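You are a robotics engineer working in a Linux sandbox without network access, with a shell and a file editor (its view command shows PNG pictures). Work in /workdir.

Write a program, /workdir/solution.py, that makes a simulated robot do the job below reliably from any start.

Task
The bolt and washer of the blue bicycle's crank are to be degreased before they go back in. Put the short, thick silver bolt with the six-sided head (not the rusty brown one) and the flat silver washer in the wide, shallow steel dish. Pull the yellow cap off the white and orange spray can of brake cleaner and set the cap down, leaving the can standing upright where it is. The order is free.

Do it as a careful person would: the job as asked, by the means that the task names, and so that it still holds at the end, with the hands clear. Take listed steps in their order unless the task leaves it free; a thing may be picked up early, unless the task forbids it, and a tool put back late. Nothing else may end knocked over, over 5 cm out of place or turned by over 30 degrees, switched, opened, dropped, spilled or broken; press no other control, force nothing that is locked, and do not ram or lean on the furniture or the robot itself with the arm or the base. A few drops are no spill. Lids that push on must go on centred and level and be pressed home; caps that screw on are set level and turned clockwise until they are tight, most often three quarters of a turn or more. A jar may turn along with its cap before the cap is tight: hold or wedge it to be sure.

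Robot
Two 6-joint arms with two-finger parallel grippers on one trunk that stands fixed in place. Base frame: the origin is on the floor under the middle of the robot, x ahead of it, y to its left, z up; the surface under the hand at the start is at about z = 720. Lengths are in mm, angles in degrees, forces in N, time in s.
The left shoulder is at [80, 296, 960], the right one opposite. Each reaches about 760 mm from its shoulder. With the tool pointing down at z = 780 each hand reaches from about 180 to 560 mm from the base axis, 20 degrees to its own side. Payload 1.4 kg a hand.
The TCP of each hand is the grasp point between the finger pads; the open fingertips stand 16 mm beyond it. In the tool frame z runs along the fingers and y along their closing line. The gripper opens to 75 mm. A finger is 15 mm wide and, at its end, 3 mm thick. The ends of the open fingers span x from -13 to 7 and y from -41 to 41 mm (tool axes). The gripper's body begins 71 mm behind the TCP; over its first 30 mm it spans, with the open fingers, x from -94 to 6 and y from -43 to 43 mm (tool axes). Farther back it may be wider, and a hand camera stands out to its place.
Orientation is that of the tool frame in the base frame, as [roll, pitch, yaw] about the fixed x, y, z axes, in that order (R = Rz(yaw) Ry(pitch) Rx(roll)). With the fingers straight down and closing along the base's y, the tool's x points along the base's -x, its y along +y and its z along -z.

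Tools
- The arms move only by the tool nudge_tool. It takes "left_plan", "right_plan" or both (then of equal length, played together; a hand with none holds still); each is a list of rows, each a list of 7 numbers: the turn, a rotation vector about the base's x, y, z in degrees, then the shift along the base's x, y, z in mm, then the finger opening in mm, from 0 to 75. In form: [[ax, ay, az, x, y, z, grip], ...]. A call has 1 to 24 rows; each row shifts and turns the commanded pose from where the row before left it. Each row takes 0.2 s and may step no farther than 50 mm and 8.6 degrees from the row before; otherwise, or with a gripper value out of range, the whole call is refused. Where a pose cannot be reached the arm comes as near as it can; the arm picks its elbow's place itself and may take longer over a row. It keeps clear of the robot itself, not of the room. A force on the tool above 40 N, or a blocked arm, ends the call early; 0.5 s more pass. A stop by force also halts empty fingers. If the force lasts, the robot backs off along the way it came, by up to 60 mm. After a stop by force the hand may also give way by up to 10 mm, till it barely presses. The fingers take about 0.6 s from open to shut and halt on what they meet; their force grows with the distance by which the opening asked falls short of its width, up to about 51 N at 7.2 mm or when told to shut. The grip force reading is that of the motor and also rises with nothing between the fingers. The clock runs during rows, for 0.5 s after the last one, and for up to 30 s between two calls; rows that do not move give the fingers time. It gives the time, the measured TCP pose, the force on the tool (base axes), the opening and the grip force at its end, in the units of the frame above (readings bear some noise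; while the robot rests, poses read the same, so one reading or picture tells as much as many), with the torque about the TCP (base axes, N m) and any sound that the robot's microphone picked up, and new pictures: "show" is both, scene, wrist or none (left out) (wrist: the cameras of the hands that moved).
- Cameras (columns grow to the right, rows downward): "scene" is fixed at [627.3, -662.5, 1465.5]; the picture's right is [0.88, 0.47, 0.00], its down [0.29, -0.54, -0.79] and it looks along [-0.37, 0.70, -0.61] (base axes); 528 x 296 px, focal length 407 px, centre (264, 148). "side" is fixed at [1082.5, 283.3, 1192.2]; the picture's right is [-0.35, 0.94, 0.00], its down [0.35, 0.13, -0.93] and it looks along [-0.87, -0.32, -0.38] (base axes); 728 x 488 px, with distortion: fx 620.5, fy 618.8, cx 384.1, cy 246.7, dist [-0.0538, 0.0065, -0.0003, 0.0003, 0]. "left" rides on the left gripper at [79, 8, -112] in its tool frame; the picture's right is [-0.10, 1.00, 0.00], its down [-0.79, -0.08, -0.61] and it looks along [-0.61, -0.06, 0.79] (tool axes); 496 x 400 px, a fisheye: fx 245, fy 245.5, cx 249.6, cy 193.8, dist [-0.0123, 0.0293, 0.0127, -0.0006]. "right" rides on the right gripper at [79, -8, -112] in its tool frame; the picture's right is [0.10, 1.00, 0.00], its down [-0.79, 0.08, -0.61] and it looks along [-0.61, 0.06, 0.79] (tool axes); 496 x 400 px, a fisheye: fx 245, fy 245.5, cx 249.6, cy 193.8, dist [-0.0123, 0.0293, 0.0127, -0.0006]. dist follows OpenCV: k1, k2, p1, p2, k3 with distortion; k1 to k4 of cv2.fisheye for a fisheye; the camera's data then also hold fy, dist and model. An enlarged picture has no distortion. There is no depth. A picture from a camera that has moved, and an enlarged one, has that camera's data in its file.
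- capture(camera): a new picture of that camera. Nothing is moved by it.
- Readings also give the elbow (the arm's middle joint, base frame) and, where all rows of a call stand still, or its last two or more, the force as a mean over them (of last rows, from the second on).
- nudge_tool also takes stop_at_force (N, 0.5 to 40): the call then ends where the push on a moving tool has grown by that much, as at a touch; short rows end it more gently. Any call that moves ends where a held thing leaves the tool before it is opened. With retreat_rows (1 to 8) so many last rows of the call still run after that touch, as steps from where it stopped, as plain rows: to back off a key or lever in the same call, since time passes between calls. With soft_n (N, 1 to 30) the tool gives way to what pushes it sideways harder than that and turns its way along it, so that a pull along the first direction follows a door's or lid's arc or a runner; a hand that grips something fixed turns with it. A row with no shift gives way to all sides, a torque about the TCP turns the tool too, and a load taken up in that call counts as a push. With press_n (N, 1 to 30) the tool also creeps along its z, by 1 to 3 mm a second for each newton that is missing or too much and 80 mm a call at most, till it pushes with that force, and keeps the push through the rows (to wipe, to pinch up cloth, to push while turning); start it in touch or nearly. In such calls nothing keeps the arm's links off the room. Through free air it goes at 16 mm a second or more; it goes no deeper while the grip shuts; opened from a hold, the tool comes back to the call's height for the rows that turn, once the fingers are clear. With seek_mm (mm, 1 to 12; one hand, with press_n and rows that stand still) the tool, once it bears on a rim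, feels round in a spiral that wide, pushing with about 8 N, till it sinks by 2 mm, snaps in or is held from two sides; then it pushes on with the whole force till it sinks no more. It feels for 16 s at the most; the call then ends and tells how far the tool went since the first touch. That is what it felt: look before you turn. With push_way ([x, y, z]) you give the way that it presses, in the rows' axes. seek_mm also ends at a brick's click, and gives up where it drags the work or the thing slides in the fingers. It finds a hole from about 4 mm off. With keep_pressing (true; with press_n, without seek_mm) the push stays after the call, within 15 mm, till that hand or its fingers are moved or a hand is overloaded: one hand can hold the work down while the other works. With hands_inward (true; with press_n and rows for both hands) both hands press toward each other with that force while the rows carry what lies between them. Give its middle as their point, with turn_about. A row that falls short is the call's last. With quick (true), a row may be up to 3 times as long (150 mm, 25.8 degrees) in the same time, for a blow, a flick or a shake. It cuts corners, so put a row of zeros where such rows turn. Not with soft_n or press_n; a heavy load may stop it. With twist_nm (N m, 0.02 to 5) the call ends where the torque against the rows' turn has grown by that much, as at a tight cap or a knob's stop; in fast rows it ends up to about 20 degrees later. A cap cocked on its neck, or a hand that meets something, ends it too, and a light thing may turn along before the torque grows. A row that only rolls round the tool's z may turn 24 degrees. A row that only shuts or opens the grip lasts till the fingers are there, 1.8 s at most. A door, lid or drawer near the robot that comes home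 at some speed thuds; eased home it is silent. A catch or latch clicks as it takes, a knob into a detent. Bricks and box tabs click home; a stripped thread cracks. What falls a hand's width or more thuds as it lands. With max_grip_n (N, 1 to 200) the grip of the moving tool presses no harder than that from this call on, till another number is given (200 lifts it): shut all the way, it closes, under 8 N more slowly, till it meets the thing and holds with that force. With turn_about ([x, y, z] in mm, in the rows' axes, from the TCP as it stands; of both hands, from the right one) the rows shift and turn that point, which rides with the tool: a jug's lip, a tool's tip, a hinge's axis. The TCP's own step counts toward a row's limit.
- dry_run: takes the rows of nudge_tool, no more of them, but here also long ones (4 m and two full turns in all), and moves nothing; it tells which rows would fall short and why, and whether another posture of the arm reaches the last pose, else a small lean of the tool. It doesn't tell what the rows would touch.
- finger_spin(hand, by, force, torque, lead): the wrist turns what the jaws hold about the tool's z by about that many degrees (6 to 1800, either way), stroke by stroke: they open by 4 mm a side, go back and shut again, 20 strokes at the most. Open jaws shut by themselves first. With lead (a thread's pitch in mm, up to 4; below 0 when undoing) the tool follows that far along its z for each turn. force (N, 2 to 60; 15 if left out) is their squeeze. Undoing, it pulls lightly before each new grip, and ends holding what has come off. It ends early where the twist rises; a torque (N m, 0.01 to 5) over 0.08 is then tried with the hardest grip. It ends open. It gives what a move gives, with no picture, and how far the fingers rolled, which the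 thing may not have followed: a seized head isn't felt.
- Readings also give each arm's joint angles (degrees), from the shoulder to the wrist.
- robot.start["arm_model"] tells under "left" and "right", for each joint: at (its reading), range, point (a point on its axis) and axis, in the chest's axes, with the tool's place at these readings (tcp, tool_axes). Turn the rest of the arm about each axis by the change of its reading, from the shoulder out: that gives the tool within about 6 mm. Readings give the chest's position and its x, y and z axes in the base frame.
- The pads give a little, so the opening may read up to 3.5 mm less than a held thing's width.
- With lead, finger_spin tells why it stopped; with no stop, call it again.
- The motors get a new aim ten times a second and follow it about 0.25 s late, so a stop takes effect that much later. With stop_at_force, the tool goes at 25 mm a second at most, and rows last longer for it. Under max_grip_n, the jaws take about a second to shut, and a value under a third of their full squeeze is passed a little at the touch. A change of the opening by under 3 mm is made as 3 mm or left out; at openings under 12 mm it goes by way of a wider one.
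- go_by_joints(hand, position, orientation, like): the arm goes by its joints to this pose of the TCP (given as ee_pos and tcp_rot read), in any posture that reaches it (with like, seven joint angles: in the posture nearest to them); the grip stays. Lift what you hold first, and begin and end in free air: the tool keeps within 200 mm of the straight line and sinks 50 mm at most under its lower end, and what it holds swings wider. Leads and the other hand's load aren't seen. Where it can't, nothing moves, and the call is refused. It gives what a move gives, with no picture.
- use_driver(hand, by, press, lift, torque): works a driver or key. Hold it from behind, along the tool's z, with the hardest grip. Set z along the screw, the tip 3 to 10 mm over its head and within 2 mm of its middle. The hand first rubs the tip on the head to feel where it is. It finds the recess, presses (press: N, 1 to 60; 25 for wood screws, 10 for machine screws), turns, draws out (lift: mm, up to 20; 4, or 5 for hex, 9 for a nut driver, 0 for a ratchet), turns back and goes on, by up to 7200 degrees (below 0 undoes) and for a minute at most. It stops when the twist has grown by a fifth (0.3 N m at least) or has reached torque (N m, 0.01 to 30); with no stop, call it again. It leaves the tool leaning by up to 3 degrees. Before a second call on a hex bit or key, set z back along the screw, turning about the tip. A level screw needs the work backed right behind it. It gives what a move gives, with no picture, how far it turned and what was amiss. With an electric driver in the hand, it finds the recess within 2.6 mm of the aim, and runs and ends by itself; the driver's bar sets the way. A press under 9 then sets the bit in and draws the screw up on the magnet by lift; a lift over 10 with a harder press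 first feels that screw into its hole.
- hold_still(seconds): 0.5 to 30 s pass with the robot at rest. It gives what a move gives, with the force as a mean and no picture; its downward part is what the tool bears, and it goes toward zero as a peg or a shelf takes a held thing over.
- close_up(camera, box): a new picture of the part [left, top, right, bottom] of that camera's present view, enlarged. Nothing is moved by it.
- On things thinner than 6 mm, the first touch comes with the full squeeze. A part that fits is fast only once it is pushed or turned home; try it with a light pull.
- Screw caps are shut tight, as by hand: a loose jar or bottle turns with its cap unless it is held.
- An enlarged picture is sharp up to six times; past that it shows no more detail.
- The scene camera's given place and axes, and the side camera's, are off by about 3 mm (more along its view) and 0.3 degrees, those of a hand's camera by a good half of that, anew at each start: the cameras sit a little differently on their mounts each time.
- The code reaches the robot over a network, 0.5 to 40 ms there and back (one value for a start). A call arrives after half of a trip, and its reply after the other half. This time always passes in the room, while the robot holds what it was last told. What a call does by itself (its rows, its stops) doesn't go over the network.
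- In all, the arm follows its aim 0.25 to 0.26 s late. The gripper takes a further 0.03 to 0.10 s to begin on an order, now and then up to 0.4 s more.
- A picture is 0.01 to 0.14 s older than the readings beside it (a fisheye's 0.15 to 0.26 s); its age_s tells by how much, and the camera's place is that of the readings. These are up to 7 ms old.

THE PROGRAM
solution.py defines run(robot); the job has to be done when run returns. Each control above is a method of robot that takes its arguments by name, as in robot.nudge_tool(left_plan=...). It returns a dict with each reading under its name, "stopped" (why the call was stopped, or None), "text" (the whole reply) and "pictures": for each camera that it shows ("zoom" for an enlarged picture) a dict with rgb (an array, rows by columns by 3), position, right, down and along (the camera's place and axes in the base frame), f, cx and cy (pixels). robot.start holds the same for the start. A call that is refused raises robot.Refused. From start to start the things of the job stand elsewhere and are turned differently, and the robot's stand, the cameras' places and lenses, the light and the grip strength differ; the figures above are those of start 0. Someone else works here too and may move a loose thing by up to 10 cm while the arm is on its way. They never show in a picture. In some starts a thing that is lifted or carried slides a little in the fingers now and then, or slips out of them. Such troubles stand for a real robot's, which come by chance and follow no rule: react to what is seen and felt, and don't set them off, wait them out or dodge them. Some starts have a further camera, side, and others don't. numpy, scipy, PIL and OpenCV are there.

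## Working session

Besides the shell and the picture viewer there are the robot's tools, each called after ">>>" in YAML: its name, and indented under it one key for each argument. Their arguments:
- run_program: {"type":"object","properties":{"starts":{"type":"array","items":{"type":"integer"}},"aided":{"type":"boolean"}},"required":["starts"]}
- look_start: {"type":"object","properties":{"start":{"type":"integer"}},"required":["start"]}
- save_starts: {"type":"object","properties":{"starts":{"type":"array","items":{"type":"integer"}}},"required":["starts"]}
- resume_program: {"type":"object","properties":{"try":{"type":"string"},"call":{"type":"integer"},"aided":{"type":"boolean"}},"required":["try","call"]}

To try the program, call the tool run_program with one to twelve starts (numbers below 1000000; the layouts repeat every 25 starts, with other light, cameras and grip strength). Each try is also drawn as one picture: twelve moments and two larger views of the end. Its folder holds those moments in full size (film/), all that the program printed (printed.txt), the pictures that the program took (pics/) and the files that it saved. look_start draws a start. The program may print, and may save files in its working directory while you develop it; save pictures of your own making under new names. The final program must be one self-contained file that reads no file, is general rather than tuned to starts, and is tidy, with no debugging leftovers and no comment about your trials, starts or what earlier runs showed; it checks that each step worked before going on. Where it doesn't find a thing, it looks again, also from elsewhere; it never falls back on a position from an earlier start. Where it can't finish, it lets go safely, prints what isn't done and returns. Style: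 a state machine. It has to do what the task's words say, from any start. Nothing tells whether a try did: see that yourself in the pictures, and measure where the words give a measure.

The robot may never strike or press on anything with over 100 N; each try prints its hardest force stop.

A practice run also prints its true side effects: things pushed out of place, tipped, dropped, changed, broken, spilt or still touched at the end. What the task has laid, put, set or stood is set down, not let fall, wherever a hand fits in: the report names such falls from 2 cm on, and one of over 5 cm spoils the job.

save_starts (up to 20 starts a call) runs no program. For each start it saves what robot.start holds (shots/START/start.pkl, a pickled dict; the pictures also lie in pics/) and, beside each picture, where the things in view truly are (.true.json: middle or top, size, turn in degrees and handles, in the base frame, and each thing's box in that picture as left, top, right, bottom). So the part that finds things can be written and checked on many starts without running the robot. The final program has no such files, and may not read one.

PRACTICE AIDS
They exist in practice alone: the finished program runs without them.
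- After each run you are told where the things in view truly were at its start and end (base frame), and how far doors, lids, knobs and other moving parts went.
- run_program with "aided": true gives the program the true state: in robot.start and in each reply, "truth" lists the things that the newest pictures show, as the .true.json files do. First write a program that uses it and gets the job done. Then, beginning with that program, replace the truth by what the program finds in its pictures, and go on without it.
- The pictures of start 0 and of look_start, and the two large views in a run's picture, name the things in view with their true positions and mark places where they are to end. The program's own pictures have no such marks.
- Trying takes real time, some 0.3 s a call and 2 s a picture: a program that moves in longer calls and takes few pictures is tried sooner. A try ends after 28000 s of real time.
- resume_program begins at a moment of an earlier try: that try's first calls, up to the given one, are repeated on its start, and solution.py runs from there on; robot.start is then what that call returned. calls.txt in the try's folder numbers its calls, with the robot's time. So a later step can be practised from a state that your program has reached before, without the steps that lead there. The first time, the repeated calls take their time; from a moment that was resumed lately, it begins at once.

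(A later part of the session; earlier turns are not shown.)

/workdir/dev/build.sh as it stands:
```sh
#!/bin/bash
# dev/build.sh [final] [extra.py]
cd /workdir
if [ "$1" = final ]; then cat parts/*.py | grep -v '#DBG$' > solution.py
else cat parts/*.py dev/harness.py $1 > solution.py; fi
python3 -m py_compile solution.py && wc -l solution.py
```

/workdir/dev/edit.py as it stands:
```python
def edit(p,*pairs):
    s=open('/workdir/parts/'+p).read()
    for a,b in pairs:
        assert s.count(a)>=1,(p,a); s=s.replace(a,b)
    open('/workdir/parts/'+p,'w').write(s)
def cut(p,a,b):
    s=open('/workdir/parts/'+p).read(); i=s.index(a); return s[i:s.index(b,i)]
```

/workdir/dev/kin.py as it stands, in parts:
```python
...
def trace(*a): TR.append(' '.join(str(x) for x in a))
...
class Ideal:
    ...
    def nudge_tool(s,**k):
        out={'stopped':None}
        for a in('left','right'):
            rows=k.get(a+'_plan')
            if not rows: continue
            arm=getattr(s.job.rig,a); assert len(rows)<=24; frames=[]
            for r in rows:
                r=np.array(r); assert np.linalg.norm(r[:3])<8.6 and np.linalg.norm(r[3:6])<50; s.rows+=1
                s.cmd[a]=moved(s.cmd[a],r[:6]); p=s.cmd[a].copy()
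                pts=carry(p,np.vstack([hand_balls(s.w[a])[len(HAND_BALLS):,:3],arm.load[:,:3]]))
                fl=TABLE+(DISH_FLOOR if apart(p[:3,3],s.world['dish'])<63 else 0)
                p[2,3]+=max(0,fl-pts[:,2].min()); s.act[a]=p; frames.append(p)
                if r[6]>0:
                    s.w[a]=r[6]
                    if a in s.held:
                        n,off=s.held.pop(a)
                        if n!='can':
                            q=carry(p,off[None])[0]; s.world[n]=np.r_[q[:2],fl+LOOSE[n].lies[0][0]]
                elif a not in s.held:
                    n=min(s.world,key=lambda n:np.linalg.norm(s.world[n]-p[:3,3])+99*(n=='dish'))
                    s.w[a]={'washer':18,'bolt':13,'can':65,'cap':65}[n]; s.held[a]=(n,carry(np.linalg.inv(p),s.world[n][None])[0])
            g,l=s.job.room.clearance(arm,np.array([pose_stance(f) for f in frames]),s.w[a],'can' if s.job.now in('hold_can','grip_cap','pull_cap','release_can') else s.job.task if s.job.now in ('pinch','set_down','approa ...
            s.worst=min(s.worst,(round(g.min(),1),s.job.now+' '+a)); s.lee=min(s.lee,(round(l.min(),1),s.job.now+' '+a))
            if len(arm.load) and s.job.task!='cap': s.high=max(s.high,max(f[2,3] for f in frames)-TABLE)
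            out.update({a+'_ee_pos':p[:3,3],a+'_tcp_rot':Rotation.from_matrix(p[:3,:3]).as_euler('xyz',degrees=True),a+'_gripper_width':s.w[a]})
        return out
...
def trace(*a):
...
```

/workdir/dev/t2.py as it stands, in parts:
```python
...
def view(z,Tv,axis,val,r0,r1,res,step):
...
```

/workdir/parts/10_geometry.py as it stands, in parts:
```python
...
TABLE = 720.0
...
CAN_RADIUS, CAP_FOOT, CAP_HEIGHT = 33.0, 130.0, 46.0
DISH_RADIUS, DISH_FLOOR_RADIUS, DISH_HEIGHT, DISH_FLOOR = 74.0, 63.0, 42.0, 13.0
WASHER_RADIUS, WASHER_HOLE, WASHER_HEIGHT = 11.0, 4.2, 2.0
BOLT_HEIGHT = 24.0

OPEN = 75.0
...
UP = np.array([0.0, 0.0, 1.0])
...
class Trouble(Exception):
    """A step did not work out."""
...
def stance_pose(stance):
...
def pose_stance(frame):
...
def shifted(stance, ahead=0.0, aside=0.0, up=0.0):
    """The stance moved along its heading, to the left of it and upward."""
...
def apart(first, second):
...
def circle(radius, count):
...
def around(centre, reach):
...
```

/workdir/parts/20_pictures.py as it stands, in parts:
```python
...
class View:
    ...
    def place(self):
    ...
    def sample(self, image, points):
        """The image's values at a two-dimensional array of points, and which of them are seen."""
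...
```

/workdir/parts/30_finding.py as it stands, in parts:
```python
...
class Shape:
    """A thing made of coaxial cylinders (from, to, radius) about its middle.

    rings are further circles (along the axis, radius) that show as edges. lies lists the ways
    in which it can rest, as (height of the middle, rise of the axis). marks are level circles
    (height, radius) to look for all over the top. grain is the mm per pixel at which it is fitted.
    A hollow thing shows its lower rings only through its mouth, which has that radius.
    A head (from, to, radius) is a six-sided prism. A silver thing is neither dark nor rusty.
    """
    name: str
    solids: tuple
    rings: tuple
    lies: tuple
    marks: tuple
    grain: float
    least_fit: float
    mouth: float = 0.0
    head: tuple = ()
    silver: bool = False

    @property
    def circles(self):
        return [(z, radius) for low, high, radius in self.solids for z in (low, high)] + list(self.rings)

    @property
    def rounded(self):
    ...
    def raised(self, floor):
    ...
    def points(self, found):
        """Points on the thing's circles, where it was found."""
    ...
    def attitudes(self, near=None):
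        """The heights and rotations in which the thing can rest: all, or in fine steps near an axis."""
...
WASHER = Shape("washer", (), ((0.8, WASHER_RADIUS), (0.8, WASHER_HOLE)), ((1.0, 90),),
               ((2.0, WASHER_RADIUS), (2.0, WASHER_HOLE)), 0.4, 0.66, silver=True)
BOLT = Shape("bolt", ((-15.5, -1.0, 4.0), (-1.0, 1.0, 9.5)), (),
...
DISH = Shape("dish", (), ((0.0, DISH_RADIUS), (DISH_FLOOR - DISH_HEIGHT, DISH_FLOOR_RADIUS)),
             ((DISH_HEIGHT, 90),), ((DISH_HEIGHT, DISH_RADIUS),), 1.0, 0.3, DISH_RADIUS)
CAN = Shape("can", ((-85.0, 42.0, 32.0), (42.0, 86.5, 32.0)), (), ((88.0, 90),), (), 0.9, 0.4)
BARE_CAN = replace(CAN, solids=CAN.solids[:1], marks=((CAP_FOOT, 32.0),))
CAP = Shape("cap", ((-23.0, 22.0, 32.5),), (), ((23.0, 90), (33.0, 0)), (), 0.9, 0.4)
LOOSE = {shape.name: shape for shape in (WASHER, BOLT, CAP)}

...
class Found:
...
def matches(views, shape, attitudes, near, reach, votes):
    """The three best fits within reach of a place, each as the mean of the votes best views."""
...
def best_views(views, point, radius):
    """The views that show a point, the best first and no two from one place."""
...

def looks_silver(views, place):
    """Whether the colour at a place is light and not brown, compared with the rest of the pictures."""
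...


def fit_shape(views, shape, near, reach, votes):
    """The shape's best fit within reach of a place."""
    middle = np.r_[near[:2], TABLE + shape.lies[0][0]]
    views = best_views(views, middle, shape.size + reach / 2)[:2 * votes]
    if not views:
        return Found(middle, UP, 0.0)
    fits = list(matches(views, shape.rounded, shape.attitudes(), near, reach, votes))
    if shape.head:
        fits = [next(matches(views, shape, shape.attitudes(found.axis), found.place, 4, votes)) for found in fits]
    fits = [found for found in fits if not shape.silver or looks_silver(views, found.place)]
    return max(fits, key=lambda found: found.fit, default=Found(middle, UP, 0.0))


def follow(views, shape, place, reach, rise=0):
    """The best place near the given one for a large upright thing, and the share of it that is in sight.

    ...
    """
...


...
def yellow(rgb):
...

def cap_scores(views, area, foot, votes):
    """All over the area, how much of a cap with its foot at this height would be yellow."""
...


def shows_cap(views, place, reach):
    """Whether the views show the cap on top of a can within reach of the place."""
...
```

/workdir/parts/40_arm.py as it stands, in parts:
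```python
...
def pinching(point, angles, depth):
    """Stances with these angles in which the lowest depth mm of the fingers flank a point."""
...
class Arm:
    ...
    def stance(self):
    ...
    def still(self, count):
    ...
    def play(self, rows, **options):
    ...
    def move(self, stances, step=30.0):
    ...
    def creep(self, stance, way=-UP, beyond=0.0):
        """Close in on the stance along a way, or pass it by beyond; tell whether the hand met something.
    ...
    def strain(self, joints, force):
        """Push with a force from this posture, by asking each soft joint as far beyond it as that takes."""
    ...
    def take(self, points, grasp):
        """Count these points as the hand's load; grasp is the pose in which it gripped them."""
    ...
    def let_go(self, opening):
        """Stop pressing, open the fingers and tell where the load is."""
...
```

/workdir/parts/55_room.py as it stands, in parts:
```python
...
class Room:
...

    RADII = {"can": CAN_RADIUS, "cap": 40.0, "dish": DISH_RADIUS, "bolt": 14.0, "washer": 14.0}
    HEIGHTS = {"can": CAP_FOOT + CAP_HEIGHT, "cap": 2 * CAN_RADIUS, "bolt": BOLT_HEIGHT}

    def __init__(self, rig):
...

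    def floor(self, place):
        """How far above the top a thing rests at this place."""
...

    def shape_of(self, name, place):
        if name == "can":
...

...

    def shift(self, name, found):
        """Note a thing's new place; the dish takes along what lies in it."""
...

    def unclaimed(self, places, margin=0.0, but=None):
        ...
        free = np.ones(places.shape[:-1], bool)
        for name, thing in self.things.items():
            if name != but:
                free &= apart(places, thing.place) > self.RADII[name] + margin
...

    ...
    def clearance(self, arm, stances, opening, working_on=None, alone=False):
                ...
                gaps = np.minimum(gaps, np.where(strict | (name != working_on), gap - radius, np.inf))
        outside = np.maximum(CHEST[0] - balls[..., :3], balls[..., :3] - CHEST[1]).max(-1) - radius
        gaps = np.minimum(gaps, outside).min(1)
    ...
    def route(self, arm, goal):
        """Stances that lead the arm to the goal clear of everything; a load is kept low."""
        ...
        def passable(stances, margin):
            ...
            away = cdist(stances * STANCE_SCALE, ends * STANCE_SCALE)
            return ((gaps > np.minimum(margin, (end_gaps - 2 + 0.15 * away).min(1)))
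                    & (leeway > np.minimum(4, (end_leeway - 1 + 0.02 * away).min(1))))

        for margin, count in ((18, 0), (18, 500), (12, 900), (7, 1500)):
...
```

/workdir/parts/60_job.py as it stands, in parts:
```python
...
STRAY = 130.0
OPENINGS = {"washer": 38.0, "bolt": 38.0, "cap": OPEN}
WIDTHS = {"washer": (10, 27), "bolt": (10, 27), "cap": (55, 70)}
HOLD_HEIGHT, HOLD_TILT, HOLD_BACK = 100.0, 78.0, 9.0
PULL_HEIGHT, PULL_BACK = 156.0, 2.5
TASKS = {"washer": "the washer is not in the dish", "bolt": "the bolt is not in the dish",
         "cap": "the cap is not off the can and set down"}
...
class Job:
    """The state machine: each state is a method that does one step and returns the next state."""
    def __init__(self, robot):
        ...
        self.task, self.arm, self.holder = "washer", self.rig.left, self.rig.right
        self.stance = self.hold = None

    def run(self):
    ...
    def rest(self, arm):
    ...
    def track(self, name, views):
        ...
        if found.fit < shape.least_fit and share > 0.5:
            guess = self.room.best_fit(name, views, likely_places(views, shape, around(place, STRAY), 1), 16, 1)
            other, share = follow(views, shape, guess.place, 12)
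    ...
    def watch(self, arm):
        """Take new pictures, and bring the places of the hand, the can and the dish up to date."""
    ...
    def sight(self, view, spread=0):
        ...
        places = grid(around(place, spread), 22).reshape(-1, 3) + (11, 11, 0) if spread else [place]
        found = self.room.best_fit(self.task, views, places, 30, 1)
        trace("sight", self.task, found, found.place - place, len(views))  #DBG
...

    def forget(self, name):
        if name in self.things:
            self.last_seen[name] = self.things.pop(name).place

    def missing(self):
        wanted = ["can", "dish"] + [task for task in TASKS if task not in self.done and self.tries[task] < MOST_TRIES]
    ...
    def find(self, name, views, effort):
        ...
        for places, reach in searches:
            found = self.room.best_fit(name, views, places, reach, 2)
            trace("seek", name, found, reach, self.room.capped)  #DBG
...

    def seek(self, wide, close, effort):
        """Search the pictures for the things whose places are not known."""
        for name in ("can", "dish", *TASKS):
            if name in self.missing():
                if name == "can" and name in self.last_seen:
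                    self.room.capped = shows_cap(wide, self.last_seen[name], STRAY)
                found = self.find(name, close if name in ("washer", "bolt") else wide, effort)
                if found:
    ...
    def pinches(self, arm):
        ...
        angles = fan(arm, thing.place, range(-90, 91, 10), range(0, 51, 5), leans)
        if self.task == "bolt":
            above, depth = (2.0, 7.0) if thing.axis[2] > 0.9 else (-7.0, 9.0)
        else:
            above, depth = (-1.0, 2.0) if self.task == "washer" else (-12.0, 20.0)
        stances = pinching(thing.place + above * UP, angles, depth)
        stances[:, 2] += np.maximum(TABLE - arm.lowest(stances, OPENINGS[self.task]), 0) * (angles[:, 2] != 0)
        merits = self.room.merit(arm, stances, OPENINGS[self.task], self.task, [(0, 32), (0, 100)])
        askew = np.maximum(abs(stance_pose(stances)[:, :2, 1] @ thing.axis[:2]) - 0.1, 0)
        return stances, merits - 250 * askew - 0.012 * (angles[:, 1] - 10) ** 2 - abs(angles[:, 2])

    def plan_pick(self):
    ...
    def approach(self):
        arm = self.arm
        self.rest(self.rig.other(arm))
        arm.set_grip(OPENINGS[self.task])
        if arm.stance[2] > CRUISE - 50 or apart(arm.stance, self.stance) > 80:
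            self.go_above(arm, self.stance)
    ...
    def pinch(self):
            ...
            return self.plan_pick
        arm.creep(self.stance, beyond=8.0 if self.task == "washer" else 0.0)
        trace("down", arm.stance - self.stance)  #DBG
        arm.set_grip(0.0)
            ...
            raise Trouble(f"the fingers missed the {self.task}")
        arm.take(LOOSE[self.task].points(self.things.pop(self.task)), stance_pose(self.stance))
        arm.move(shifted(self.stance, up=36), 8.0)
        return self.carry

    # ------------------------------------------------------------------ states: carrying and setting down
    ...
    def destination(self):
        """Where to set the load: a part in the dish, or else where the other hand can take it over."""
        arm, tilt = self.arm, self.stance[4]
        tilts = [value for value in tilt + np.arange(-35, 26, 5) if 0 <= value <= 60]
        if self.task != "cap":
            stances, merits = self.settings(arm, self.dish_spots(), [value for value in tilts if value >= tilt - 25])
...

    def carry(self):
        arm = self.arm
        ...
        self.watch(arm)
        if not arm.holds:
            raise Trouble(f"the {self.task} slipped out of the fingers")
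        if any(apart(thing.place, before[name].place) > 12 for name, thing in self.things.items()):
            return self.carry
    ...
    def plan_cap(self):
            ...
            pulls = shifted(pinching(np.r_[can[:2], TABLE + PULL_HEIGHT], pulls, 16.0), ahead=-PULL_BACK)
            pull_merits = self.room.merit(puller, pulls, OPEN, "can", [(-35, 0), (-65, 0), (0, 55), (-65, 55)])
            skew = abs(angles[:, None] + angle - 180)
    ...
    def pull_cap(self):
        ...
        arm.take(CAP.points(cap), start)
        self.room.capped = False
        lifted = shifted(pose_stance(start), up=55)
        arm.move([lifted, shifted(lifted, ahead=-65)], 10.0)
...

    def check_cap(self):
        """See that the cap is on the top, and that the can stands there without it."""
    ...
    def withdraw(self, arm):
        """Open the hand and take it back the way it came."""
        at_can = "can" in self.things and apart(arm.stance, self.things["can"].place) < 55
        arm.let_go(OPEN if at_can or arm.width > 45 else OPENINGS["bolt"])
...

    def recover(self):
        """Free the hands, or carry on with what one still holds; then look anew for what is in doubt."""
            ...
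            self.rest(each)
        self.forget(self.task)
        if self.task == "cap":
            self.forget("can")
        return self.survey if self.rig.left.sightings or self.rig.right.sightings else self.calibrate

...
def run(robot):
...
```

>>> run_program:
  starts: [23,2,10,12]
  aided: true

```text
start 23: the program ran to its end; ended at 543 s after 642 calls; force stops 0; side effects: none; picture: runs/018_start23/film.png
truly, at the start (base frame, mm): crank bolt middle [463.0, -279.0, 732.0], turned 71.0 degrees; parts dish middle [429.0, 279.0, 741.0], turned 6.0 degrees; 22 mm washer middle [455.0, 143.0, 721.0], turned 119.0 degrees; brake cleaner can middle [447.0, -82.0, 801.0], turned -103.0 degrees; open tin middle [330.0, -540.0, 757.0], turned -90.0 degrees; lid middle [447.0, -82.0, 873.0], turned -103.0 degrees; pedal middle [413.0, -691.0, 730.0], turned -10.0 degrees; pedal platform middle [410.0, -704.0, 730.0], turned to 0.0 degrees (shut 0.0, open 360.0)
truly, at the end (base frame, mm): crank bolt middle [463.0, -279.0, 732.0], turned 71.0 degrees; parts dish middle [429.0, 279.0, 741.0], turned 6.0 degrees; 22 mm washer middle [488.0, 126.0, 721.0], turned 99.0 degrees; brake cleaner can middle [447.0, -82.0, 801.0], turned -103.0 degrees; screwdriver middle [708.0, 160.0, 728.0], turned -152.0 degrees; lid middle [447.0, -82.0, 873.0], turned -103.0 degrees; open tin middle [330.0, -540.0, 757.0], turned -90.0 degrees; steel pin middle [729.0, 1.0, 723.0], turned -177.0 degrees; 10 mm spanner middle [780.0, 78.0, 723.0], turned 152.0 degrees; crank dust cap middle [800.0, 100.0, 724.0], turned -90.0 degrees; crank dust cap middle [792.0, 34.0, 724.0], turned -90.0 degrees; 15 mm spanner middle [796.0, 347.0, 724.0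], turned 165.0 degrees; rusty bolt middle [863.0, 51.0, 726.0], turned -90.0 degrees; pedal middle [413.0, -691.0, 730.0], turned -10.0 degrees; pliers handle middle [677.0, -214.0, 725.0], turned to 0.0 degrees (shut 0.0, open 28.0); socket wrench middle [803.0, -72.0, 730.0], turned -168.0 degrees
truly, parts that move: pedal platform turns from 0 (shut) to 360 (open) degrees: 0 at the start, 0 to 0 on the way, 0 at the end; pliers handle turns from 0 (shut) to 28 (open) degrees: 0 at the start, 0 to 0 on the way, 0 at the end; pliers handle turns from 0 (shut) to 28 (open) degrees: 0 at the start, 0 to 0 on the way, 0 at the end; pliers handle turns from 0 (shut) to 28 (open) degrees: 0 at the start, 0 to 0 on the way, 0 at the end
45 -2.5 a move was stopped: stopped in row 3 (left hand): the held thing left the tool; the commanded pose is now the measured one w 0.0
F200 tilt 20 off -5.0: ahead -6.1 side -0.3 z  0.6 | shut ahead -6.2 w 17.9 17.9 | washer moved   1.9  -0.5
F200 tilt 45 off  2.5: ahead  3.9 side -0.3 z  0.3 | shut ahead  3.3 w 17.9 17.9 | washer moved  -1.3  -0.1
F200 tilt 30 off -5.0: ahead -4.8 side -0.1 z  0.8 | shut ahead -4.8 w 17.9 17.9 | washer moved   1.1   0.5
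F200 tilt 20 off  2.5: ahead  1.1 side -0.3 z  0.6 | shut ahead  0.8 w 17.9 17.9 | washer moved   1.0  -0.4
F200 tilt 30 off  2.5: ahead  2.1 side  0.0 z  0.2 | shut ahead  1.7 w 17.9 17.9 | washer moved  -1.3  -0.1
F200 tilt 45 off -5.0: ahead -5.3 side -0.0 z  0.4 | shut ahead -5.7 w 17.9 17.9 | washer moved   0.4   1.0
F200 tilt 45 off  5.0: ahead  5.6 side  0.2 z  0.5 | shut ahead  5.2 w 17.9 17.5 | washer moved   2.0   0.4
F200 tilt 30 off -2.5: ahead -2.6 side  0.1 z  0.5 | shut ahead -2.8 w 17.9 17.9 | washer moved   2.6   1.1
F200 tilt 20 off  0.0: ahead -0.0 side -0.3 z  0.7 | shut ahead -0.3 w 17.9 17.9 | washer moved   2.5   0.2
F200 tilt 20 off -2.5: ahead -2.8 side -0.4 z  0.7 | shut ahead -2.8 w 17.9 17.9 | washer moved   2.7   0.7
F200 tilt 30 off  5.0: ahead  4.6 side -0.3 z  0.2 | shut ahead  4.2 w 17.9 17.9 | washer moved   2.5  -0.7
F200 tilt 20 off  5.0: ahead  5.3 side -0.3 z  0.4 | shut ahead  5.0 w 17.9 17.9 | washer moved   1.8   0.8
F200 tilt 45 off  0.0: ahead -2.0 side -0.2 z  0.6 | shut ahead -2.7 w 17.9 17.9 | washer moved   1.4   2.8
F200 tilt 30 off  0.0: ahead -1.1 side  0.0 z  0.5 | shut ahead -0.9 w 17.9 17.9 | washer moved   3.5   1.0
calls 642, robot time 543, real 693, cpu 81

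start 2: the program ran to its end; ended at 570 s after 651 calls; force stops 0; side effects: none; picture: runs/018_start2/film.png
truly, at the start (base frame, mm): crank bolt middle [359.0, -163.0, 732.0], turned -7.0 degrees; parts dish middle [378.0, 261.0, 741.0], turned -8.0 degrees; 22 mm washer middle [415.0, 37.0, 721.0], turned 6.0 degrees; brake cleaner can middle [416.0, -100.0, 801.0], turned 93.0 degrees; lid middle [416.0, -100.0, 873.0], turned 93.0 degrees; screwdriver middle [658.0, 160.0, 728.0], turned -152.0 degrees; pliers handle middle [627.0, -214.0, 725.0], turned to 0.0 degrees (shut 0.0, open 28.0); pliers handle middle [618.0, -270.0, 726.0], turned to 0.0 degrees (shut 0.0, open 28.0); black pliers middle [625.0, -225.0, 725.0], turned 10.0 degrees; 13 mm spanner middle [591.0, -340.0, 723.0], turned -177.0 degrees; red pliers middle [623.0, -292.0, 726.0], turned 2.0 degrees
truly, at the end (base frame, mm): crank bolt middle [359.0, -163.0, 732.0], turned -7.0 degrees; parts dish middle [378.0, 261.0, 741.0], turned -8.0 degrees; 22 mm washer middle [454.0, 26.0, 721.0], turned 26.0 degrees; brake cleaner can middle [416.0, -100.0, 801.0], turned 93.0 degrees; lid middle [416.0, -100.0, 873.0], turned 93.0 degrees; screwdriver middle [658.0, 160.0, 728.0], turned -152.0 degrees; steel pin middle [679.0, 1.0, 723.0], turned -177.0 degrees; open tin middle [280.0, -540.0, 757.0], turned -90.0 degrees; 10 mm spanner middle [730.0, 78.0, 723.0], turned 152.0 degrees; crank dust cap middle [742.0, 34.0, 724.0], turned -90.0 degrees; pliers handle middle [627.0, -214.0, 725.0], turned to 0.0 degrees (shut 0.0, open 28.0); crank dust cap middle [750.0, 100.0, 724.0], turned -90.0 degrees; black pliers middle [625.0, -225.0, 725.0], turned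 10.0 degrees; socket wrench middle [753.0, -72.0, 730.0], turned -168.0 degrees; pliers handle middle [618.0, -270.0, 726.0], turned to 0.0 degrees (shut 0.0, open 28.0); rusty bolt middle [813.0, 51.0, 726.0], turned -90.0 degrees
truly, parts that move: pliers handle turns from 0 (shut) to 28 (open) degrees: 0 at the start, 0 to 0 on the way, 0 at the end; pliers handle turns from 0 (shut) to 28 (open) degrees: 0 at the start, 0 to 0 on the way, 0 at the end; pedal platform turns from 0 (shut) to 360 (open) degrees: 0 at the start, 0 to 0 on the way, 0 at the end; pliers handle turns from 0 (shut) to 28 (open) degrees: 0 at the start, 0 to 0 on the way, 0 at the end
F200 tilt 20 off -5.0: ahead -5.5 side -0.4 z  0.8 | shut ahead -5.3 w  0.0  0.0 | washer moved   1.9  -2.6
F200 tilt 20 off  5.0: ahead  5.5 side  0.2 z  0.6 | shut ahead  5.1 w 18.2 18.2 | washer moved  -1.6   0.8
F200 tilt 20 off  0.0: ahead -0.1 side  0.2 z  0.6 | shut ahead -0.6 w 17.9 17.9 | washer moved   2.5   1.4
30 -5 a move was stopped: stopped in row 3 (left hand): the held thing left the tool; the commanded pose is now the measured one w 0.0
F200 tilt 20 off  2.5: ahead  1.5 side  0.3 z  0.6 | shut ahead  1.3 w 17.9 17.9 | washer moved   0.2  -0.3
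F200 tilt 30 off  0.0: ahead -0.6 side -0.1 z  0.8 | shut ahead -1.2 w 17.9 17.9 | washer moved   1.2   2.4
F200 tilt 45 off -2.5: ahead -2.1 side  0.3 z  0.4 | shut ahead -2.5 w 17.9 17.9 | washer moved  -0.1   1.4
F200 tilt 45 off -5.0: ahead -6.6 side  0.6 z  0.6 | shut ahead -6.8 w  0.0  0.0 | washer moved   5.4   2.1
F200 tilt 20 off -2.5: ahead -3.5 side  0.2 z  0.9 | shut ahead -3.8 w 17.9 17.9 | washer moved   1.1   1.8
F200 tilt 45 off  2.5: ahead  3.0 side  0.1 z  0.6 | shut ahead  3.1 w 17.9 17.9 | washer moved   0.5   1.4
F200 tilt 45 off  5.0: ahead  5.7 side  0.2 z  0.5 | shut ahead  5.3 w 17.9 17.9 | washer moved  -1.3   3.0
F200 tilt 30 off -2.5: ahead -2.6 side  0.3 z  0.9 | shut ahead -2.9 w 17.9 17.9 | washer moved   2.5   1.3
F200 tilt 45 off  0.0: ahead  0.1 side  0.1 z  0.7 | shut ahead -0.6 w 17.9 17.9 | washer moved   1.0   0.7
F200 tilt 30 off  5.0: ahead  3.8 side  0.3 z  0.6 | shut ahead  3.5 w 17.9 17.9 | washer moved   3.8   0.3
F200 tilt 30 off  2.5: ahead  3.4 side -0.2 z  0.7 | shut ahead  2.9 w 17.9 17.9 | washer moved  -1.8   1.1
calls 651, robot time 569, real 698, cpu 81

start 10: the program ran to its end; ended at 714 s after 838 calls; force stops 0; side effects: none; picture: runs/018_start10/film.png
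truly, at the start (base frame, mm): crank bolt middle [560.0, -112.0, 732.0], turned 152.0 degrees; parts dish middle [512.0, 266.0, 741.0], turned -111.0 degrees; 22 mm washer middle [435.0, 70.0, 721.0], turned -154.0 degrees; brake cleaner can middle [479.0, -102.0, 801.0], turned 86.0 degrees; open tin middle [330.0, -490.0, 757.0], turned -90.0 degrees; lid middle [479.0, -102.0, 873.0], turned 86.0 degrees; pedal middle [413.0, -641.0, 730.0], turned -10.0 degrees; pedal platform middle [410.0, -654.0, 730.0], turned to 0.0 degrees (shut 0.0, open 360.0)
truly, at the end (base frame, mm): crank bolt middle [560.0, -112.0, 732.0], turned 152.0 degrees; parts dish middle [512.0, 266.0, 741.0], turned -111.0 degrees; 22 mm washer middle [454.0, 53.0, 721.0], turned -88.0 degrees; brake cleaner can middle [479.0, -102.0, 801.0], turned 86.0 degrees; lid middle [479.0, -102.0, 873.0], turned 86.0 degrees; open tin middle [330.0, -490.0, 757.0], turned -90.0 degrees; screwdriver middle [708.0, 210.0, 728.0], turned -152.0 degrees; steel pin middle [729.0, 51.0, 723.0], turned -177.0 degrees; pedal middle [413.0, -641.0, 730.0], turned -10.0 degrees; pedal platform middle [410.0, -654.0, 730.0], turned to 0.0 degrees (shut 0.0, open 360.0); pliers handle middle [677.0, -164.0, 725.0], turned to 0.0 degrees (shut 0.0, open 28.0); black pliers middle [675.0, -175.0, 725.0], turned 10.0 degrees; 10 mm spanner middle [780.0, 128.0, 723.0], turned 152.0 degrees; crank dust cap middle [792.0, 84.0, 724.0], turned -90.0 degrees; pliers handle middle [668.0, -220.0, 726.0], turned to 0.0 degrees (shut 0.0, open 28.0); crank dust cap middle [800.0, 150.0, 724.0], turned -90.0 degrees
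truly, parts that move: pedal platform turns from 0 (shut) to 360 (open) degrees: 0 at the start, 0 to 0 on the way, 0 at the end; pliers handle turns from 0 (shut) to 28 (open) degrees: 0 at the start, 0 to 0 on the way, 0 at the end; pliers handle turns from 0 (shut) to 28 (open) degrees: 0 at the start, 0 to 0 on the way, 0 at the end; pliers handle turns from 0 (shut) to 28 (open) degrees: 0 at the start, 0 to 0 on the way, 0 at the end
F14 tilt 45 off  5.0: ahead  6.9 side  0.3 z  0.4 | shut ahead  7.2 w  0.0  0.0 | washer moved  -9.0   0.1
F14 tilt 45 off  2.5: ahead  4.4 side  0.1 z  0.3 | shut ahead  3.8 w 18.4 18.4 | washer moved  -1.4   1.5
F14 tilt 30 off  2.5: ahead  2.6 side  0.0 z  0.6 | shut ahead  1.8 w 18.4 18.4 | washer moved   1.0   0.6
F14 tilt 30 off -2.5: ahead -2.4 side  0.1 z  0.6 | shut ahead -3.0 w 18.4 18.4 | washer moved   0.5   2.2
F14 tilt 45 off  0.0: ahead  0.8 side -0.5 z  1.0 | shut ahead  0.4 w 18.0 18.0 | washer moved   3.7   0.9
20 -2.5 a move was stopped: stopped in row 3 (left hand): the held thing left the tool; the commanded pose is now the measured one w 0.0
F14 tilt 30 off  5.0: ahead  4.8 side  0.3 z  0.2 | shut ahead  4.5 w 18.4 18.4 | washer moved  -0.1  -1.4
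F14 tilt 20 off  5.0: ahead  4.7 side -0.0 z  0.5 | shut ahead  4.4 w 18.4 18.4 | washer moved   1.6   0.5
30 -5 a move was stopped: stopped in row 3 (left hand): the held thing left the tool; the commanded pose is now the measured one w 0.0
F14 tilt 20 off -5.0: ahead -4.8 side -0.1 z  0.6 | shut ahead -5.9 w  0.0  0.0 | washer moved   0.7   0.4
20 0 a move was stopped: stopped in row 3 (left hand): the held thing left the tool; the commanded pose is now the measured one w 0.0
F14 tilt 20 off  2.5: ahead  2.3 side -0.1 z  0.5 | shut ahead  2.1 w 18.4 18.4 | washer moved   0.8  -0.5
F14 tilt 30 off  0.0: ahead -0.5 side  0.3 z  0.4 | shut ahead -1.3 w 18.0 18.4 | washer moved   1.9   0.7
F14 tilt 45 off -2.5: ahead -1.2 side  0.2 z  0.4 | shut ahead -1.6 w 18.0 18.0 | washer moved  -2.1  -0.3
45 -5 a move was stopped: stopped in row 4 (left hand): the held thing left the tool; the commanded pose is now the measured one w 0.0
calls 838, robot time 713, real 905, cpu 141

start 12: the program ran to its end; ended at 583 s after 655 calls; force stops 0; side effects: none; picture: runs/018_start12/film.png
truly, at the start (base frame, mm): crank bolt middle [536.0, -292.0, 732.0], turned -145.0 degrees; parts dish middle [440.0, 258.0, 741.0], turned 148.0 degrees; 22 mm washer middle [396.0, 20.0, 721.0], turned 57.0 degrees; brake cleaner can middle [614.0, 28.0, 801.0], turned -120.0 degrees; open tin middle [330.0, -540.0, 757.0], turned -90.0 degrees; pedal middle [413.0, -691.0, 730.0], turned -10.0 degrees; pedal platform middle [410.0, -704.0, 730.0], turned to 0.0 degrees (shut 0.0, open 360.0); lid middle [614.0, 28.0, 873.0], turned -120.0 degrees
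truly, at the end (base frame, mm): crank bolt middle [536.0, -292.0, 732.0], turned -145.0 degrees; parts dish middle [440.0, 258.0, 741.0], turned 148.0 degrees; 22 mm washer middle [409.0, 2.0, 721.0], turned 20.0 degrees; brake cleaner can middle [614.0, 28.0, 801.0], turned -120.0 degrees; lid middle [614.0, 28.0, 873.0], turned -120.0 degrees; open tin middle [330.0, -540.0, 757.0], turned -90.0 degrees; screwdriver middle [708.0, 160.0, 728.0], turned -152.0 degrees; steel pin middle [729.0, 1.0, 723.0], turned -177.0 degrees; pliers handle middle [677.0, -214.0, 725.0], turned to 0.0 degrees (shut 0.0, open 28.0); black pliers middle [675.0, -225.0, 725.0], turned 10.0 degrees; 10 mm spanner middle [780.0, 78.0, 723.0], turned 152.0 degrees; pliers handle middle [668.0, -270.0, 726.0], turned to 0.0 degrees (shut 0.0, open 28.0); crank dust cap middle [792.0, 34.0, 724.0], turned -90.0 degrees; pedal middle [413.0, -691.0, 730.0], turned -10.0 degrees; red pliers middle [673.0, -292.0, 726.0], turned 2.0 degrees; crank dust cap middle [800.0, 100.0, 724.0], turned -90.0 degrees
truly, parts that move: pedal platform turns from 0 (shut) to 360 (open) degrees: 0 at the start, 0 to 0 on the way, 0 at the end; pliers handle turns from 0 (shut) to 28 (open) degrees: 0 at the start, 0 to 0 on the way, 0 at the end; pliers handle turns from 0 (shut) to 28 (open) degrees: 0 at the start, 0 to 0 on the way, 0 at the end; pliers handle turns from 0 (shut) to 28 (open) degrees: 0 at the start, 0 to 0 on the way, 0 at the end
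F14 tilt 45 off  5.0: ahead  4.4 side -0.5 z  0.5 | shut ahead  3.7 w  0.0  0.0 | washer moved  -9.7  -0.3
F14 tilt 45 off -5.0: ahead -5.4 side -0.0 z  0.5 | shut ahead -5.8 w  0.0  0.0 | washer moved   5.7   0.1
F14 tilt 45 off  2.5: ahead  2.4 side -0.2 z  0.7 | shut ahead  1.7 w 21.1 21.1 | washer moved   0.0   0.0
F14 tilt 30 off  0.0: ahead -0.6 side  0.1 z  0.9 | shut ahead -1.3 w 18.6 18.6 | washer moved   2.3  -0.2
F14 tilt 45 off -2.5: ahead -0.7 side -0.2 z  1.0 | shut ahead -0.8 w 18.6 18.6 | washer moved   1.4   0.2
F14 tilt 20 off  2.5: ahead  1.9 side -0.3 z  0.6 | shut ahead  0.8 w 18.2 18.2 | washer moved   2.3  -0.2
F14 tilt 20 off -2.5: ahead -2.2 side -0.2 z  0.9 | shut ahead -2.8 w 18.4 18.4 | washer moved  -1.2  -0.5
F14 tilt 30 off  2.5: ahead  2.4 side -0.4 z  0.8 | shut ahead  1.3 w 18.2 18.2 | washer moved   0.5  -0.6
F14 tilt 30 off -2.5: ahead -3.0 side -0.3 z  0.8 | shut ahead -3.9 w 18.4 18.4 | washer moved   0.8  -0.4
F14 tilt 20 off  0.0: ahead -0.5 side -0.1 z  1.0 | shut ahead -2.1 w 18.2 18.2 | washer moved  -0.9  -0.8
F14 tilt 20 off  5.0: ahead  4.6 side  0.4 z  0.5 | shut ahead  4.2 w 18.4 18.4 | washer moved   1.9  -1.0
F14 tilt 30 off -5.0: ahead -6.0 side -0.1 z  1.2 | shut ahead -7.8 w  0.0  0.0 | washer moved  12.5   0.6
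F14 tilt 45 off  0.0: ahead  0.8 side  0.2 z  1.2 | shut ahead -0.0 w 18.2 18.2 | washer moved  -1.9   0.5
20 -5 a move was stopped: stopped in row 3 (left hand): the held thing left the tool; the commanded pose is now the measured one w 0.0
F14 tilt 30 off  5.0: ahead  4.4 side -0.2 z  0.5 | shut ahead  3.8 w 18.2 18.2 | washer moved   1.3  -1.0
calls 655, robot time 583, real 706, cpu 85
```

```bash
cd /workdir && python3 - <<'E'
exec(open('dev/edit.py').read())
edit('30_finding.py',
 (' A silver thing is neither dark nor rusty.',''),
 ('''    silver: bool = False
''',''),
 (', silver=True',''),
 ('''LOOSE = {''','''PERCHED_CAP = replace(CAP, lies=tuple((CAP_FOOT + 23.5, rise) for rise in range(90, 30, -10)))
LOOSE = {'''),
 (cut('30_finding.py','def looks_silver','def follow'),'''def fit_shape(views, shape, near, reach, votes):
    """The shape's best fit within reach of a place."""
    rough = matches(views, shape.rounded, shape.attitudes(), near, reach, votes)
    if not shape.head:
        return next(rough)
    fine = [next(matches(views, shape, shape.attitudes(found.axis), found.place, 4, votes)) for found in rough]
    return max(fine, key=lambda found: found.fit)


'''),
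 ('''def cap_scores(''','''def colour_at(view, place):
    return np.median(view.sample(view.rgb, place + circle(6, 12)[None])[0][0], 0)


def looks_yellow(views, place):
    return yellow(np.array([colour_at(view, place) for view in views])).mean() >= 0.5


def looks_silver(views, place):
    """Whether a place is neither dark nor rusty brown, compared with the rest of the pictures."""
    tints = [colour_at(view, place) / (np.median(view.rgb[view.free > 0], 0) + 1) for view in views]
    red, green, blue = np.median(tints, 0)
    return green > 0.5 and red < 1.3 * blue


def cap_scores('''),
)
edit('55_room.py',
 ('''    HEIGHTS = {"can": CAP_FOOT + CAP_HEIGHT, "cap": 2 * CAN_RADIUS, "bolt": BOLT_HEIGHT}
''','''    TOPS = {"can": 88.0, "cap": 36.0, "bolt": 15.5}
'''),
 (cut('55_room.py','    def shape_of','    def shift'),'''    def on_can(self, place):
        return "can" in self.things and apart(place, self.things["can"].place) < 45

    def shape_of(self, name, place):
        if name == "can":
            return CAN if self.capped else BARE_CAN
        if name == "cap" and self.on_can(place):
            return PERCHED_CAP
        return DISH if name == "dish" else LOOSE[name].raised(self.floor(place))

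    def spared(self, name):
        """The things that are no obstacle to a look or a grip at the named one."""
        perched = name == "cap" and (name not in self.things or self.on_can(self.things[name].place))
        return {name, "can"} if perched and name in self.things else {name}

    def gaps(self, balls, name):
        """How far the balls are from the named thing."""
        thing, (x, y, z, radius) = self.things[name], np.moveaxis(balls, -1, 0)
        out = np.hypot(x - thing.place[0], y - thing.place[1])
        if name == "dish":
            height = np.minimum(z - TABLE, DISH_HEIGHT)
            wall = np.interp(height, [DISH_FLOOR, DISH_HEIGHT], [DISH_FLOOR_RADIUS, DISH_RADIUS])
            return np.hypot(out - wall, z - TABLE - height) - radius - 2
        beside, above = out - self.RADII[name], z - thing.place[2] - self.TOPS[name]
        return np.where(np.minimum(beside, above) > 0, np.hypot(beside, above), np.maximum(beside, above)) - radius

    def in_sight(self, view, point):
        """Whether neither the can nor the dish's wall hides a low point from the camera."""
        ray = np.pad(np.linspace(point, view.place, 200), ((0, 0), (0, 1)))
        return point[2] >= TABLE + DISH_HEIGHT or all(self.gaps(ray, name).min() > 0
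                                                      for name in ("can", "dish") if name in self.things)

    def best_fit(self, name, views, places, reach, votes=1, coloured=None):
        """The named thing's best fit within reach (in its grains) of one of the places."""
        def fit(place, reach):
            shape = self.shape_of(name, place)
            middle, reach = np.r_[place[:2], TABLE + shape.lies[0][0]], reach * shape.grain
            chosen = best_views(views, middle, shape.size + reach / 2)
            chosen = ([view for view in chosen if self.in_sight(view, middle)] or chosen)[:2 * votes]
            if not chosen:
                return Found(middle, UP, 0.0)
            found = fit_shape(chosen, shape, place, reach, votes)
            taken = name in LOOSE and any(apart(self.things[other].place, found.place) < 7
                                          for other in LOOSE if other != name and other in self.things)
            return replace(found, fit=0.0) if taken or (coloured and not coloured(chosen, found.place)) else found

        best = max((fit(place, reach) for place in places), key=lambda found: found.fit)
        return fit(best.place, 10) if best.fit else best

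'''),
 ('''        perched = name == "cap" and (name not in self.things or self.on_can(self.things[name].place))
        return {name, "can"} if perched and name in self.things else {name}
''','''        perched = name == "cap" and name in self.things and self.on_can(self.things[name].place)
        return {name, "can"} if perched else {name}
'''),
 ('''        """The things that are no obstacle to a look or a grip at the named one."""''','''        """The things that the fingers may touch while they work on the named one."""'''),
 (cut('55_room.py','        for name, thing in self.things.items():\n            out = np.hypot','        outside = np.maximum'),
 '''        for name in set(self.things) - {"washer"}:
            gap = self.gaps(balls, name)
            gaps = np.minimum(gaps, np.where(strict | (name not in self.spared(working_on)), gap, np.inf))
'''),
 ('''            return ((gaps > np.minimum(margin, (end_gaps - 2 + 0.15 * away).min(1)))
                    & (leeway > np.minimum(4, (end_leeway - 1 + 0.02 * away).min(1))))
''','''            needed = np.maximum(end_gaps - 2 + 0.15 * away, np.minimum(end_gaps - 2 + 0.4 * away, 0)).min(1)
            return (gaps > np.minimum(margin, needed)) & (leeway > np.minimum(4, (end_leeway - 1 + 0.02 * away).min(1)))
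'''),
)
edit('10_geometry.py',('BOLT_HEIGHT = 24.0\n',''))
edit('60_job.py',
 ('''TASKS = {''','''LIFT = 68.0
COLOURS = {"washer": looks_silver, "bolt": looks_silver, "cap": looks_yellow}
TASKS = {'''),
 ('around(place, STRAY), 1), 16, 1)','around(place, STRAY), 1), 16)'),
 ('self.room.best_fit(self.task, views, places, 30, 1)','self.room.best_fit(self.task, views, places, 30)'),
 ('self.room.best_fit(name, views, places, reach, 2)','self.room.best_fit(name, views, places, reach, 2, COLOURS.get(name))'),
 ('''    def forget(self, name):
        if name in self.things:
            self.last_seen[name] = self.things.pop(name).place

''',''),
 ('''    def seek(self, wide, close, effort):
        """Search the pictures for the things whose places are not known."""
        for name in ("can", "dish", *TASKS):
            if name in self.missing():
                if name == "can" and name in self.last_seen:
                    self.room.capped = shows_cap(wide, self.last_seen[name], STRAY)
''','''    def seek_on_can(self, views):
        """A cap that has slipped may sit on the can again, or lie askew on top of it."""
        can = self.things["can"].place
        found = self.room.best_fit("cap", views, [can], 32, 3, looks_yellow)
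        trace("seek on can", found, found.place - can)  #DBG
        if found.fit >= CAP.least_fit and self.room.on_can(found.place):
            self.room.capped = apart(found.place, can) < 5 and found.axis[2] > 0.97
            if not self.room.capped:
                self.things["cap"] = found

    def seek(self, wide, close, effort):
        """Search the pictures for the things whose places are not known."""
        if "cap" in self.missing():
            self.seek_on_can(wide)
        for name in ("can", "dish", *TASKS):
            if name in self.missing():
'''),
 ('''        if self.task == "bolt":
            above, depth = (2.0, 7.0) if thing.axis[2] > 0.9 else (-7.0, 9.0)
        else:
            above, depth = (-1.0, 2.0) if self.task == "washer" else (-12.0, 20.0)
        stances = pinching(thing.place + above * UP, angles, depth)
''','''        above, depth, ahead = (2.0, 7.0, 0.0) if self.task == "bolt" and thing.axis[2] > 0.9 else PINCHES[self.task]
        stances = shifted(pinching(thing.place + above * UP, angles, depth), ahead=ahead)
'''),
 ('''        return stances, merits - 250 * askew - 0.012 * (angles[:, 1] - 10) ** 2 - abs(angles[:, 2])
''','''        return stances, merits - 250 * askew - 0.012 * (self.level_tilt(stances) - 10) ** 2 - abs(angles[:, 2])

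    def level_tilt(self, stances):
        """The tilt at which the task's thing, pinched in these stances, would rest on a level top."""
        thing, heading = self.things[self.task], np.radians(stances[..., 3])
        if self.task != "cap" or not self.room.on_can(thing.place):
            return stances[..., 4]
        forward = thing.axis[0] * np.cos(heading) + thing.axis[1] * np.sin(heading)
        return stances[..., 4] + np.degrees(np.arctan2(forward, thing.axis[2]))
'''),
 ('''WIDTHS = {''','''PINCHES = {"washer": (-1.0, 2.0, 2.5), "bolt": (-7.0, 9.0, 0.0), "cap": (-12.0, 20.0, 0.0)}
WIDTHS = {'''),
 ('''        arm.creep(self.stance, beyond=8.0 if self.task == "washer" else 0.0)
''','''        if arm.creep(self.stance, beyond=8.0 if self.task == "washer" else 0.0):
            arm.strain(arm.joints, -3.0 * UP)
'''),
 ('''        arm.take(LOOSE[self.task].points(self.things.pop(self.task)), stance_pose(self.stance))
        arm.move(shifted(self.stance, up=36), 8.0)
        return self.carry
''','''        self.tilt = self.level_tilt(self.stance)
        arm.take(LOOSE[self.task].points(self.things.pop(self.task)), stance_pose(self.stance))
        if self.task == "cap":
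            return self.lift_cap
        arm.move(shifted(self.stance, up=36), 8.0)
        return self.carry
'''),
 ('self.stance = self.hold = None','self.stance = self.hold = self.tilt = None'),
 ('''        arm, tilt = self.arm, self.stance[4]
        tilts = [value for value in tilt + np.arange(-35, 26, 5) if 0 <= value <= 60]
''','''        arm, tilt = self.arm, np.clip(self.tilt, 0, 85)
        tilts = [value for value in tilt + np.arange(-35, 26, 5) if 0 <= value <= 60]
'''),
 ('(0, 55), (-65, 55)])','(0, LIFT), (-65, LIFT)])'),
 (cut('60_job.py','        self.room.capped = False\n        lifted','    def check_cap'),'''        self.room.capped, self.stance = False, pose_stance(start)
        self.tilt = self.stance[4]
        return self.lift_cap

    def lift_cap(self):
        """Raise the cap well clear of the nozzle and take it aside; then let go of the can."""
        lifted, other = shifted(self.stance, up=LIFT), self.rig.other(self.arm)
        self.arm.creep(lifted, UP)
        if self.room.on_can(lifted):
            self.arm.move(shifted(lifted, ahead=-65), 10.0)
        self.withdraw(other)
        self.rest(other)
        return self.carry

'''),
 (cut('60_job.py','        at_can = "can" in self.things and apart','    def recover'),'''        height, over_can = arm.stance[2] - TABLE, self.room.on_can(arm.stance)
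        around_can = over_can and 70 < height < 190
        arm.let_go(OPEN if around_can or arm.width > 45 else OPENINGS["bolt"])
        if around_can:
            arm.move(shifted(arm.stance, ahead=-65), 8.0)
        elif over_can or height < 70:
            arm.move(shifted(arm.stance, up=50), 8.0)

'''),
 ('''        self.forget(self.task)
        if self.task == "cap":
            self.forget("can")
''','''        if self.task in self.things:
            self.last_seen[self.task] = self.things.pop(self.task).place
'''),
 ('''        arm = self.arm
        self.watch(arm)
        goal, before''','''        arm = self.arm
        self.watch(arm)
        self.check_grip()
        goal, before'''),
 ('''        if not arm.holds:
            raise Trouble(f"the {self.task} slipped out of the fingers")
        if any(''','''        self.check_grip()
        if any('''),
 ('''    def carry(self):''','''    def check_grip(self):
        if not self.arm.holds:
            raise Trouble(f"the {self.task} slipped out of the fingers")

    def carry(self):'''),
)
s=open('dev/kin.py').read().replace("'release_can'","'lift_cap'")
open('dev/kin.py','w').write(s)
E
grep -n "on_can\|around_can" parts/*.py | head -30; (python3 dev/kin.py 0 13 > /tmp/a.txt 2>&1 &  python3 dev/kin.py 13 25 > /tmp/b.txt 2>&1; wait); cat /tmp/a.txt /tmp/b.txt | sed 's/np.float64//g'
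```

```text
parts/55_room.py:70:    def on_can(self, place):
parts/55_room.py:76:        if name == "cap" and self.on_can(place):
parts/55_room.py:82:        perched = name == "cap" and name in self.things and self.on_can(self.things[name].place)
parts/60_job.py:145:    def seek_on_can(self, views):
parts/60_job.py:150:        if found.fit >= CAP.least_fit and self.room.on_can(found.place):
parts/60_job.py:158:            self.seek_on_can(wide)
parts/60_job.py:251:        if self.task != "cap" or not self.room.on_can(thing.place):
parts/60_job.py:470:        if self.room.on_can(lifted):
parts/60_job.py:493:        height, over_can = arm.stance[2] - TABLE, self.room.on_can(arm.stance)
parts/60_job.py:494:        around_can = over_can and 70 < height < 190
parts/60_job.py:495:        arm.let_go(OPEN if around_can or arm.width > 45 else OPENINGS["bolt"])
parts/60_job.py:496:        if around_can:
0  done 3 tries [1, 1, 1] gap ((-7.3), 'lift_cap right') lee ((9.4), 'approach left') high 119 rows 566 5s 
1  done 3 tries [1, 1, 1] gap ((-7.4), 'pull_cap left') lee ((4.6), 'survey left') high 114 rows 557 5s 
2  done 3 tries [1, 1, 1] gap ((-5.9), 'lift_cap left') lee ((9.7), 'approach left') high 119 rows 575 4s 
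3  done 3 tries [1, 1, 1] gap ((-7.1), 'lift_cap right') lee ((9.6), 'approach left') high 116 rows 582 4s 
4  done 3 tries [1, 1, 1] gap ((-7.6), 'lift_cap right') lee ((5.4), 'survey left') high 115 rows 543 5s 
5  done 3 tries [1, 1, 1] gap ((-14.8), 'lift_cap right') lee ((2.6), 'survey left') high 110 rows 551 4s 
6  done 3 tries [1, 1, 1] gap ((-3.1), 'lift_cap left') lee ((10.2), 'approach left') high 118 rows 537 4s 
7  done 3 tries [1, 1, 1] gap ((-14.9), 'lift_cap right') lee ((4.5), 'hold_can right') high 115 rows 577 4s 
8  done 3 tries [1, 1, 1] gap ((-4.7), 'lift_cap right') lee ((8.5), 'approach left') high 113 rows 525 4s 
9  done 3 tries [1, 1, 1] gap ((-3.2), 'lift_cap right') lee ((9.0), 'survey left') high 115 rows 554 4s 
10  done 3 tries [1, 2, 1] gap ((-8.4), 'lift_cap left') lee ((9.0), 'approach right') high 117 rows 725 6s 
11  done 3 tries [1, 1, 1] gap ((-10.3), 'lift_cap left') lee ((6.7), 'survey right') high 117 rows 552 4s 
12  done 3 tries [1, 2, 1] gap ((-12.7), 'lift_cap right') lee ((5.8), 'survey left') high 109 rows 712 6s 
13  done 3 tries [1, 1, 1] gap ((-10.6), 'lift_cap left') lee ((8.1), 'approach left') high 111 rows 543 4s 
14  done 3 tries [1, 1, 1] gap ((-5.3), 'lift_cap left') lee ((9.0), 'approach left') high 118 rows 544 5s 
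15  done 3 tries [1, 1, 1] gap ((-10.7), 'lift_cap left') lee ((4.4), 'survey left') high 115 rows 586 5s 
16  done 3 tries [1, 1, 1] gap ((-8.3), 'lift_cap right') lee ((7.7), 'survey left') high 119 rows 551 4s 
17  done 3 tries [1, 1, 1] gap ((-10.3), 'pull_cap right') lee ((9.5), 'approach left') high 119 rows 550 5s 
18  done 3 tries [1, 1, 1] gap ((-8.2), 'lift_cap right') lee ((8.7), 'survey left') high 111 rows 542 5s 
19  done 3 tries [1, 1, 1] gap ((-4.9), 'lift_cap left') lee ((5.2), 'survey right') high 117 rows 562 5s 
20  done 3 tries [1, 1, 1] gap ((-10.6), 'lift_cap right') lee ((7.9), 'survey left') high 119 rows 554 4s 
21  done 3 tries [1, 1, 1] gap ((-6.9), 'lift_cap left') lee ((10.5), 'survey left') high 109 rows 580 5s 
22  done 3 tries [1, 1, 1] gap ((-7.2), 'lift_cap left') lee ((11.3), 'survey right') high 119 rows 546 5s 
23  done 3 tries [1, 2, 1] gap ((-6.4), 'lift_cap left') lee ((10.3), 'survey left') high 111 rows 714 6s 
24  done 3 tries [1, 1, 1] gap ((-4.9), 'lift_cap left') lee ((10.6), 'survey left') high 118 rows 578 5s 
```

```bash
cd /workdir && cat > dev/e8.py <<'E'
class Faulty(Job):
    def slip(self):
        arm=self.arm; print("INJECTED slip of",self.task,"at",arm.stance.round())
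        self.faults.pop(self.task)
        arm.grip=float(arm.width+4 if self.task=="cap" else arm.width+9); arm.play(arm.still(2))
        for a in self.rig.arms: a.strain(a.joints,np.zeros(3))
        arm.grip=0.0; arm.play(arm.still(3)); raise Trouble("slip")
    def lift_cap(self):
        if self.faults.get("cap")=="lift": self.slip()
        return Job.lift_cap(self)
    def carry(self):
        f=self.faults.get(self.task)
        if f=="carry":
            self.watch(self.arm); route=self.room.route(self.arm,shifted(self.destination(),up=45)); self.arm.move(route[:max(1,int(len(route)*self.rng.uniform(.3,.9)))])
        if f: self.slip()
        return Job.carry(self)
def MAIN(robot):
    J=Faulty(robot); J.rng=np.random.default_rng(int(abs(robot.start["left_ee_pos"][0])*10))
    J.faults={"cap":"lift","bolt":J.rng.choice(["lift","carry"]),"washer":J.rng.choice(["lift","carry","",""])}
    J.run()
E
dev/build.sh dev/e8.py
```

```text
1796 solution.py
```

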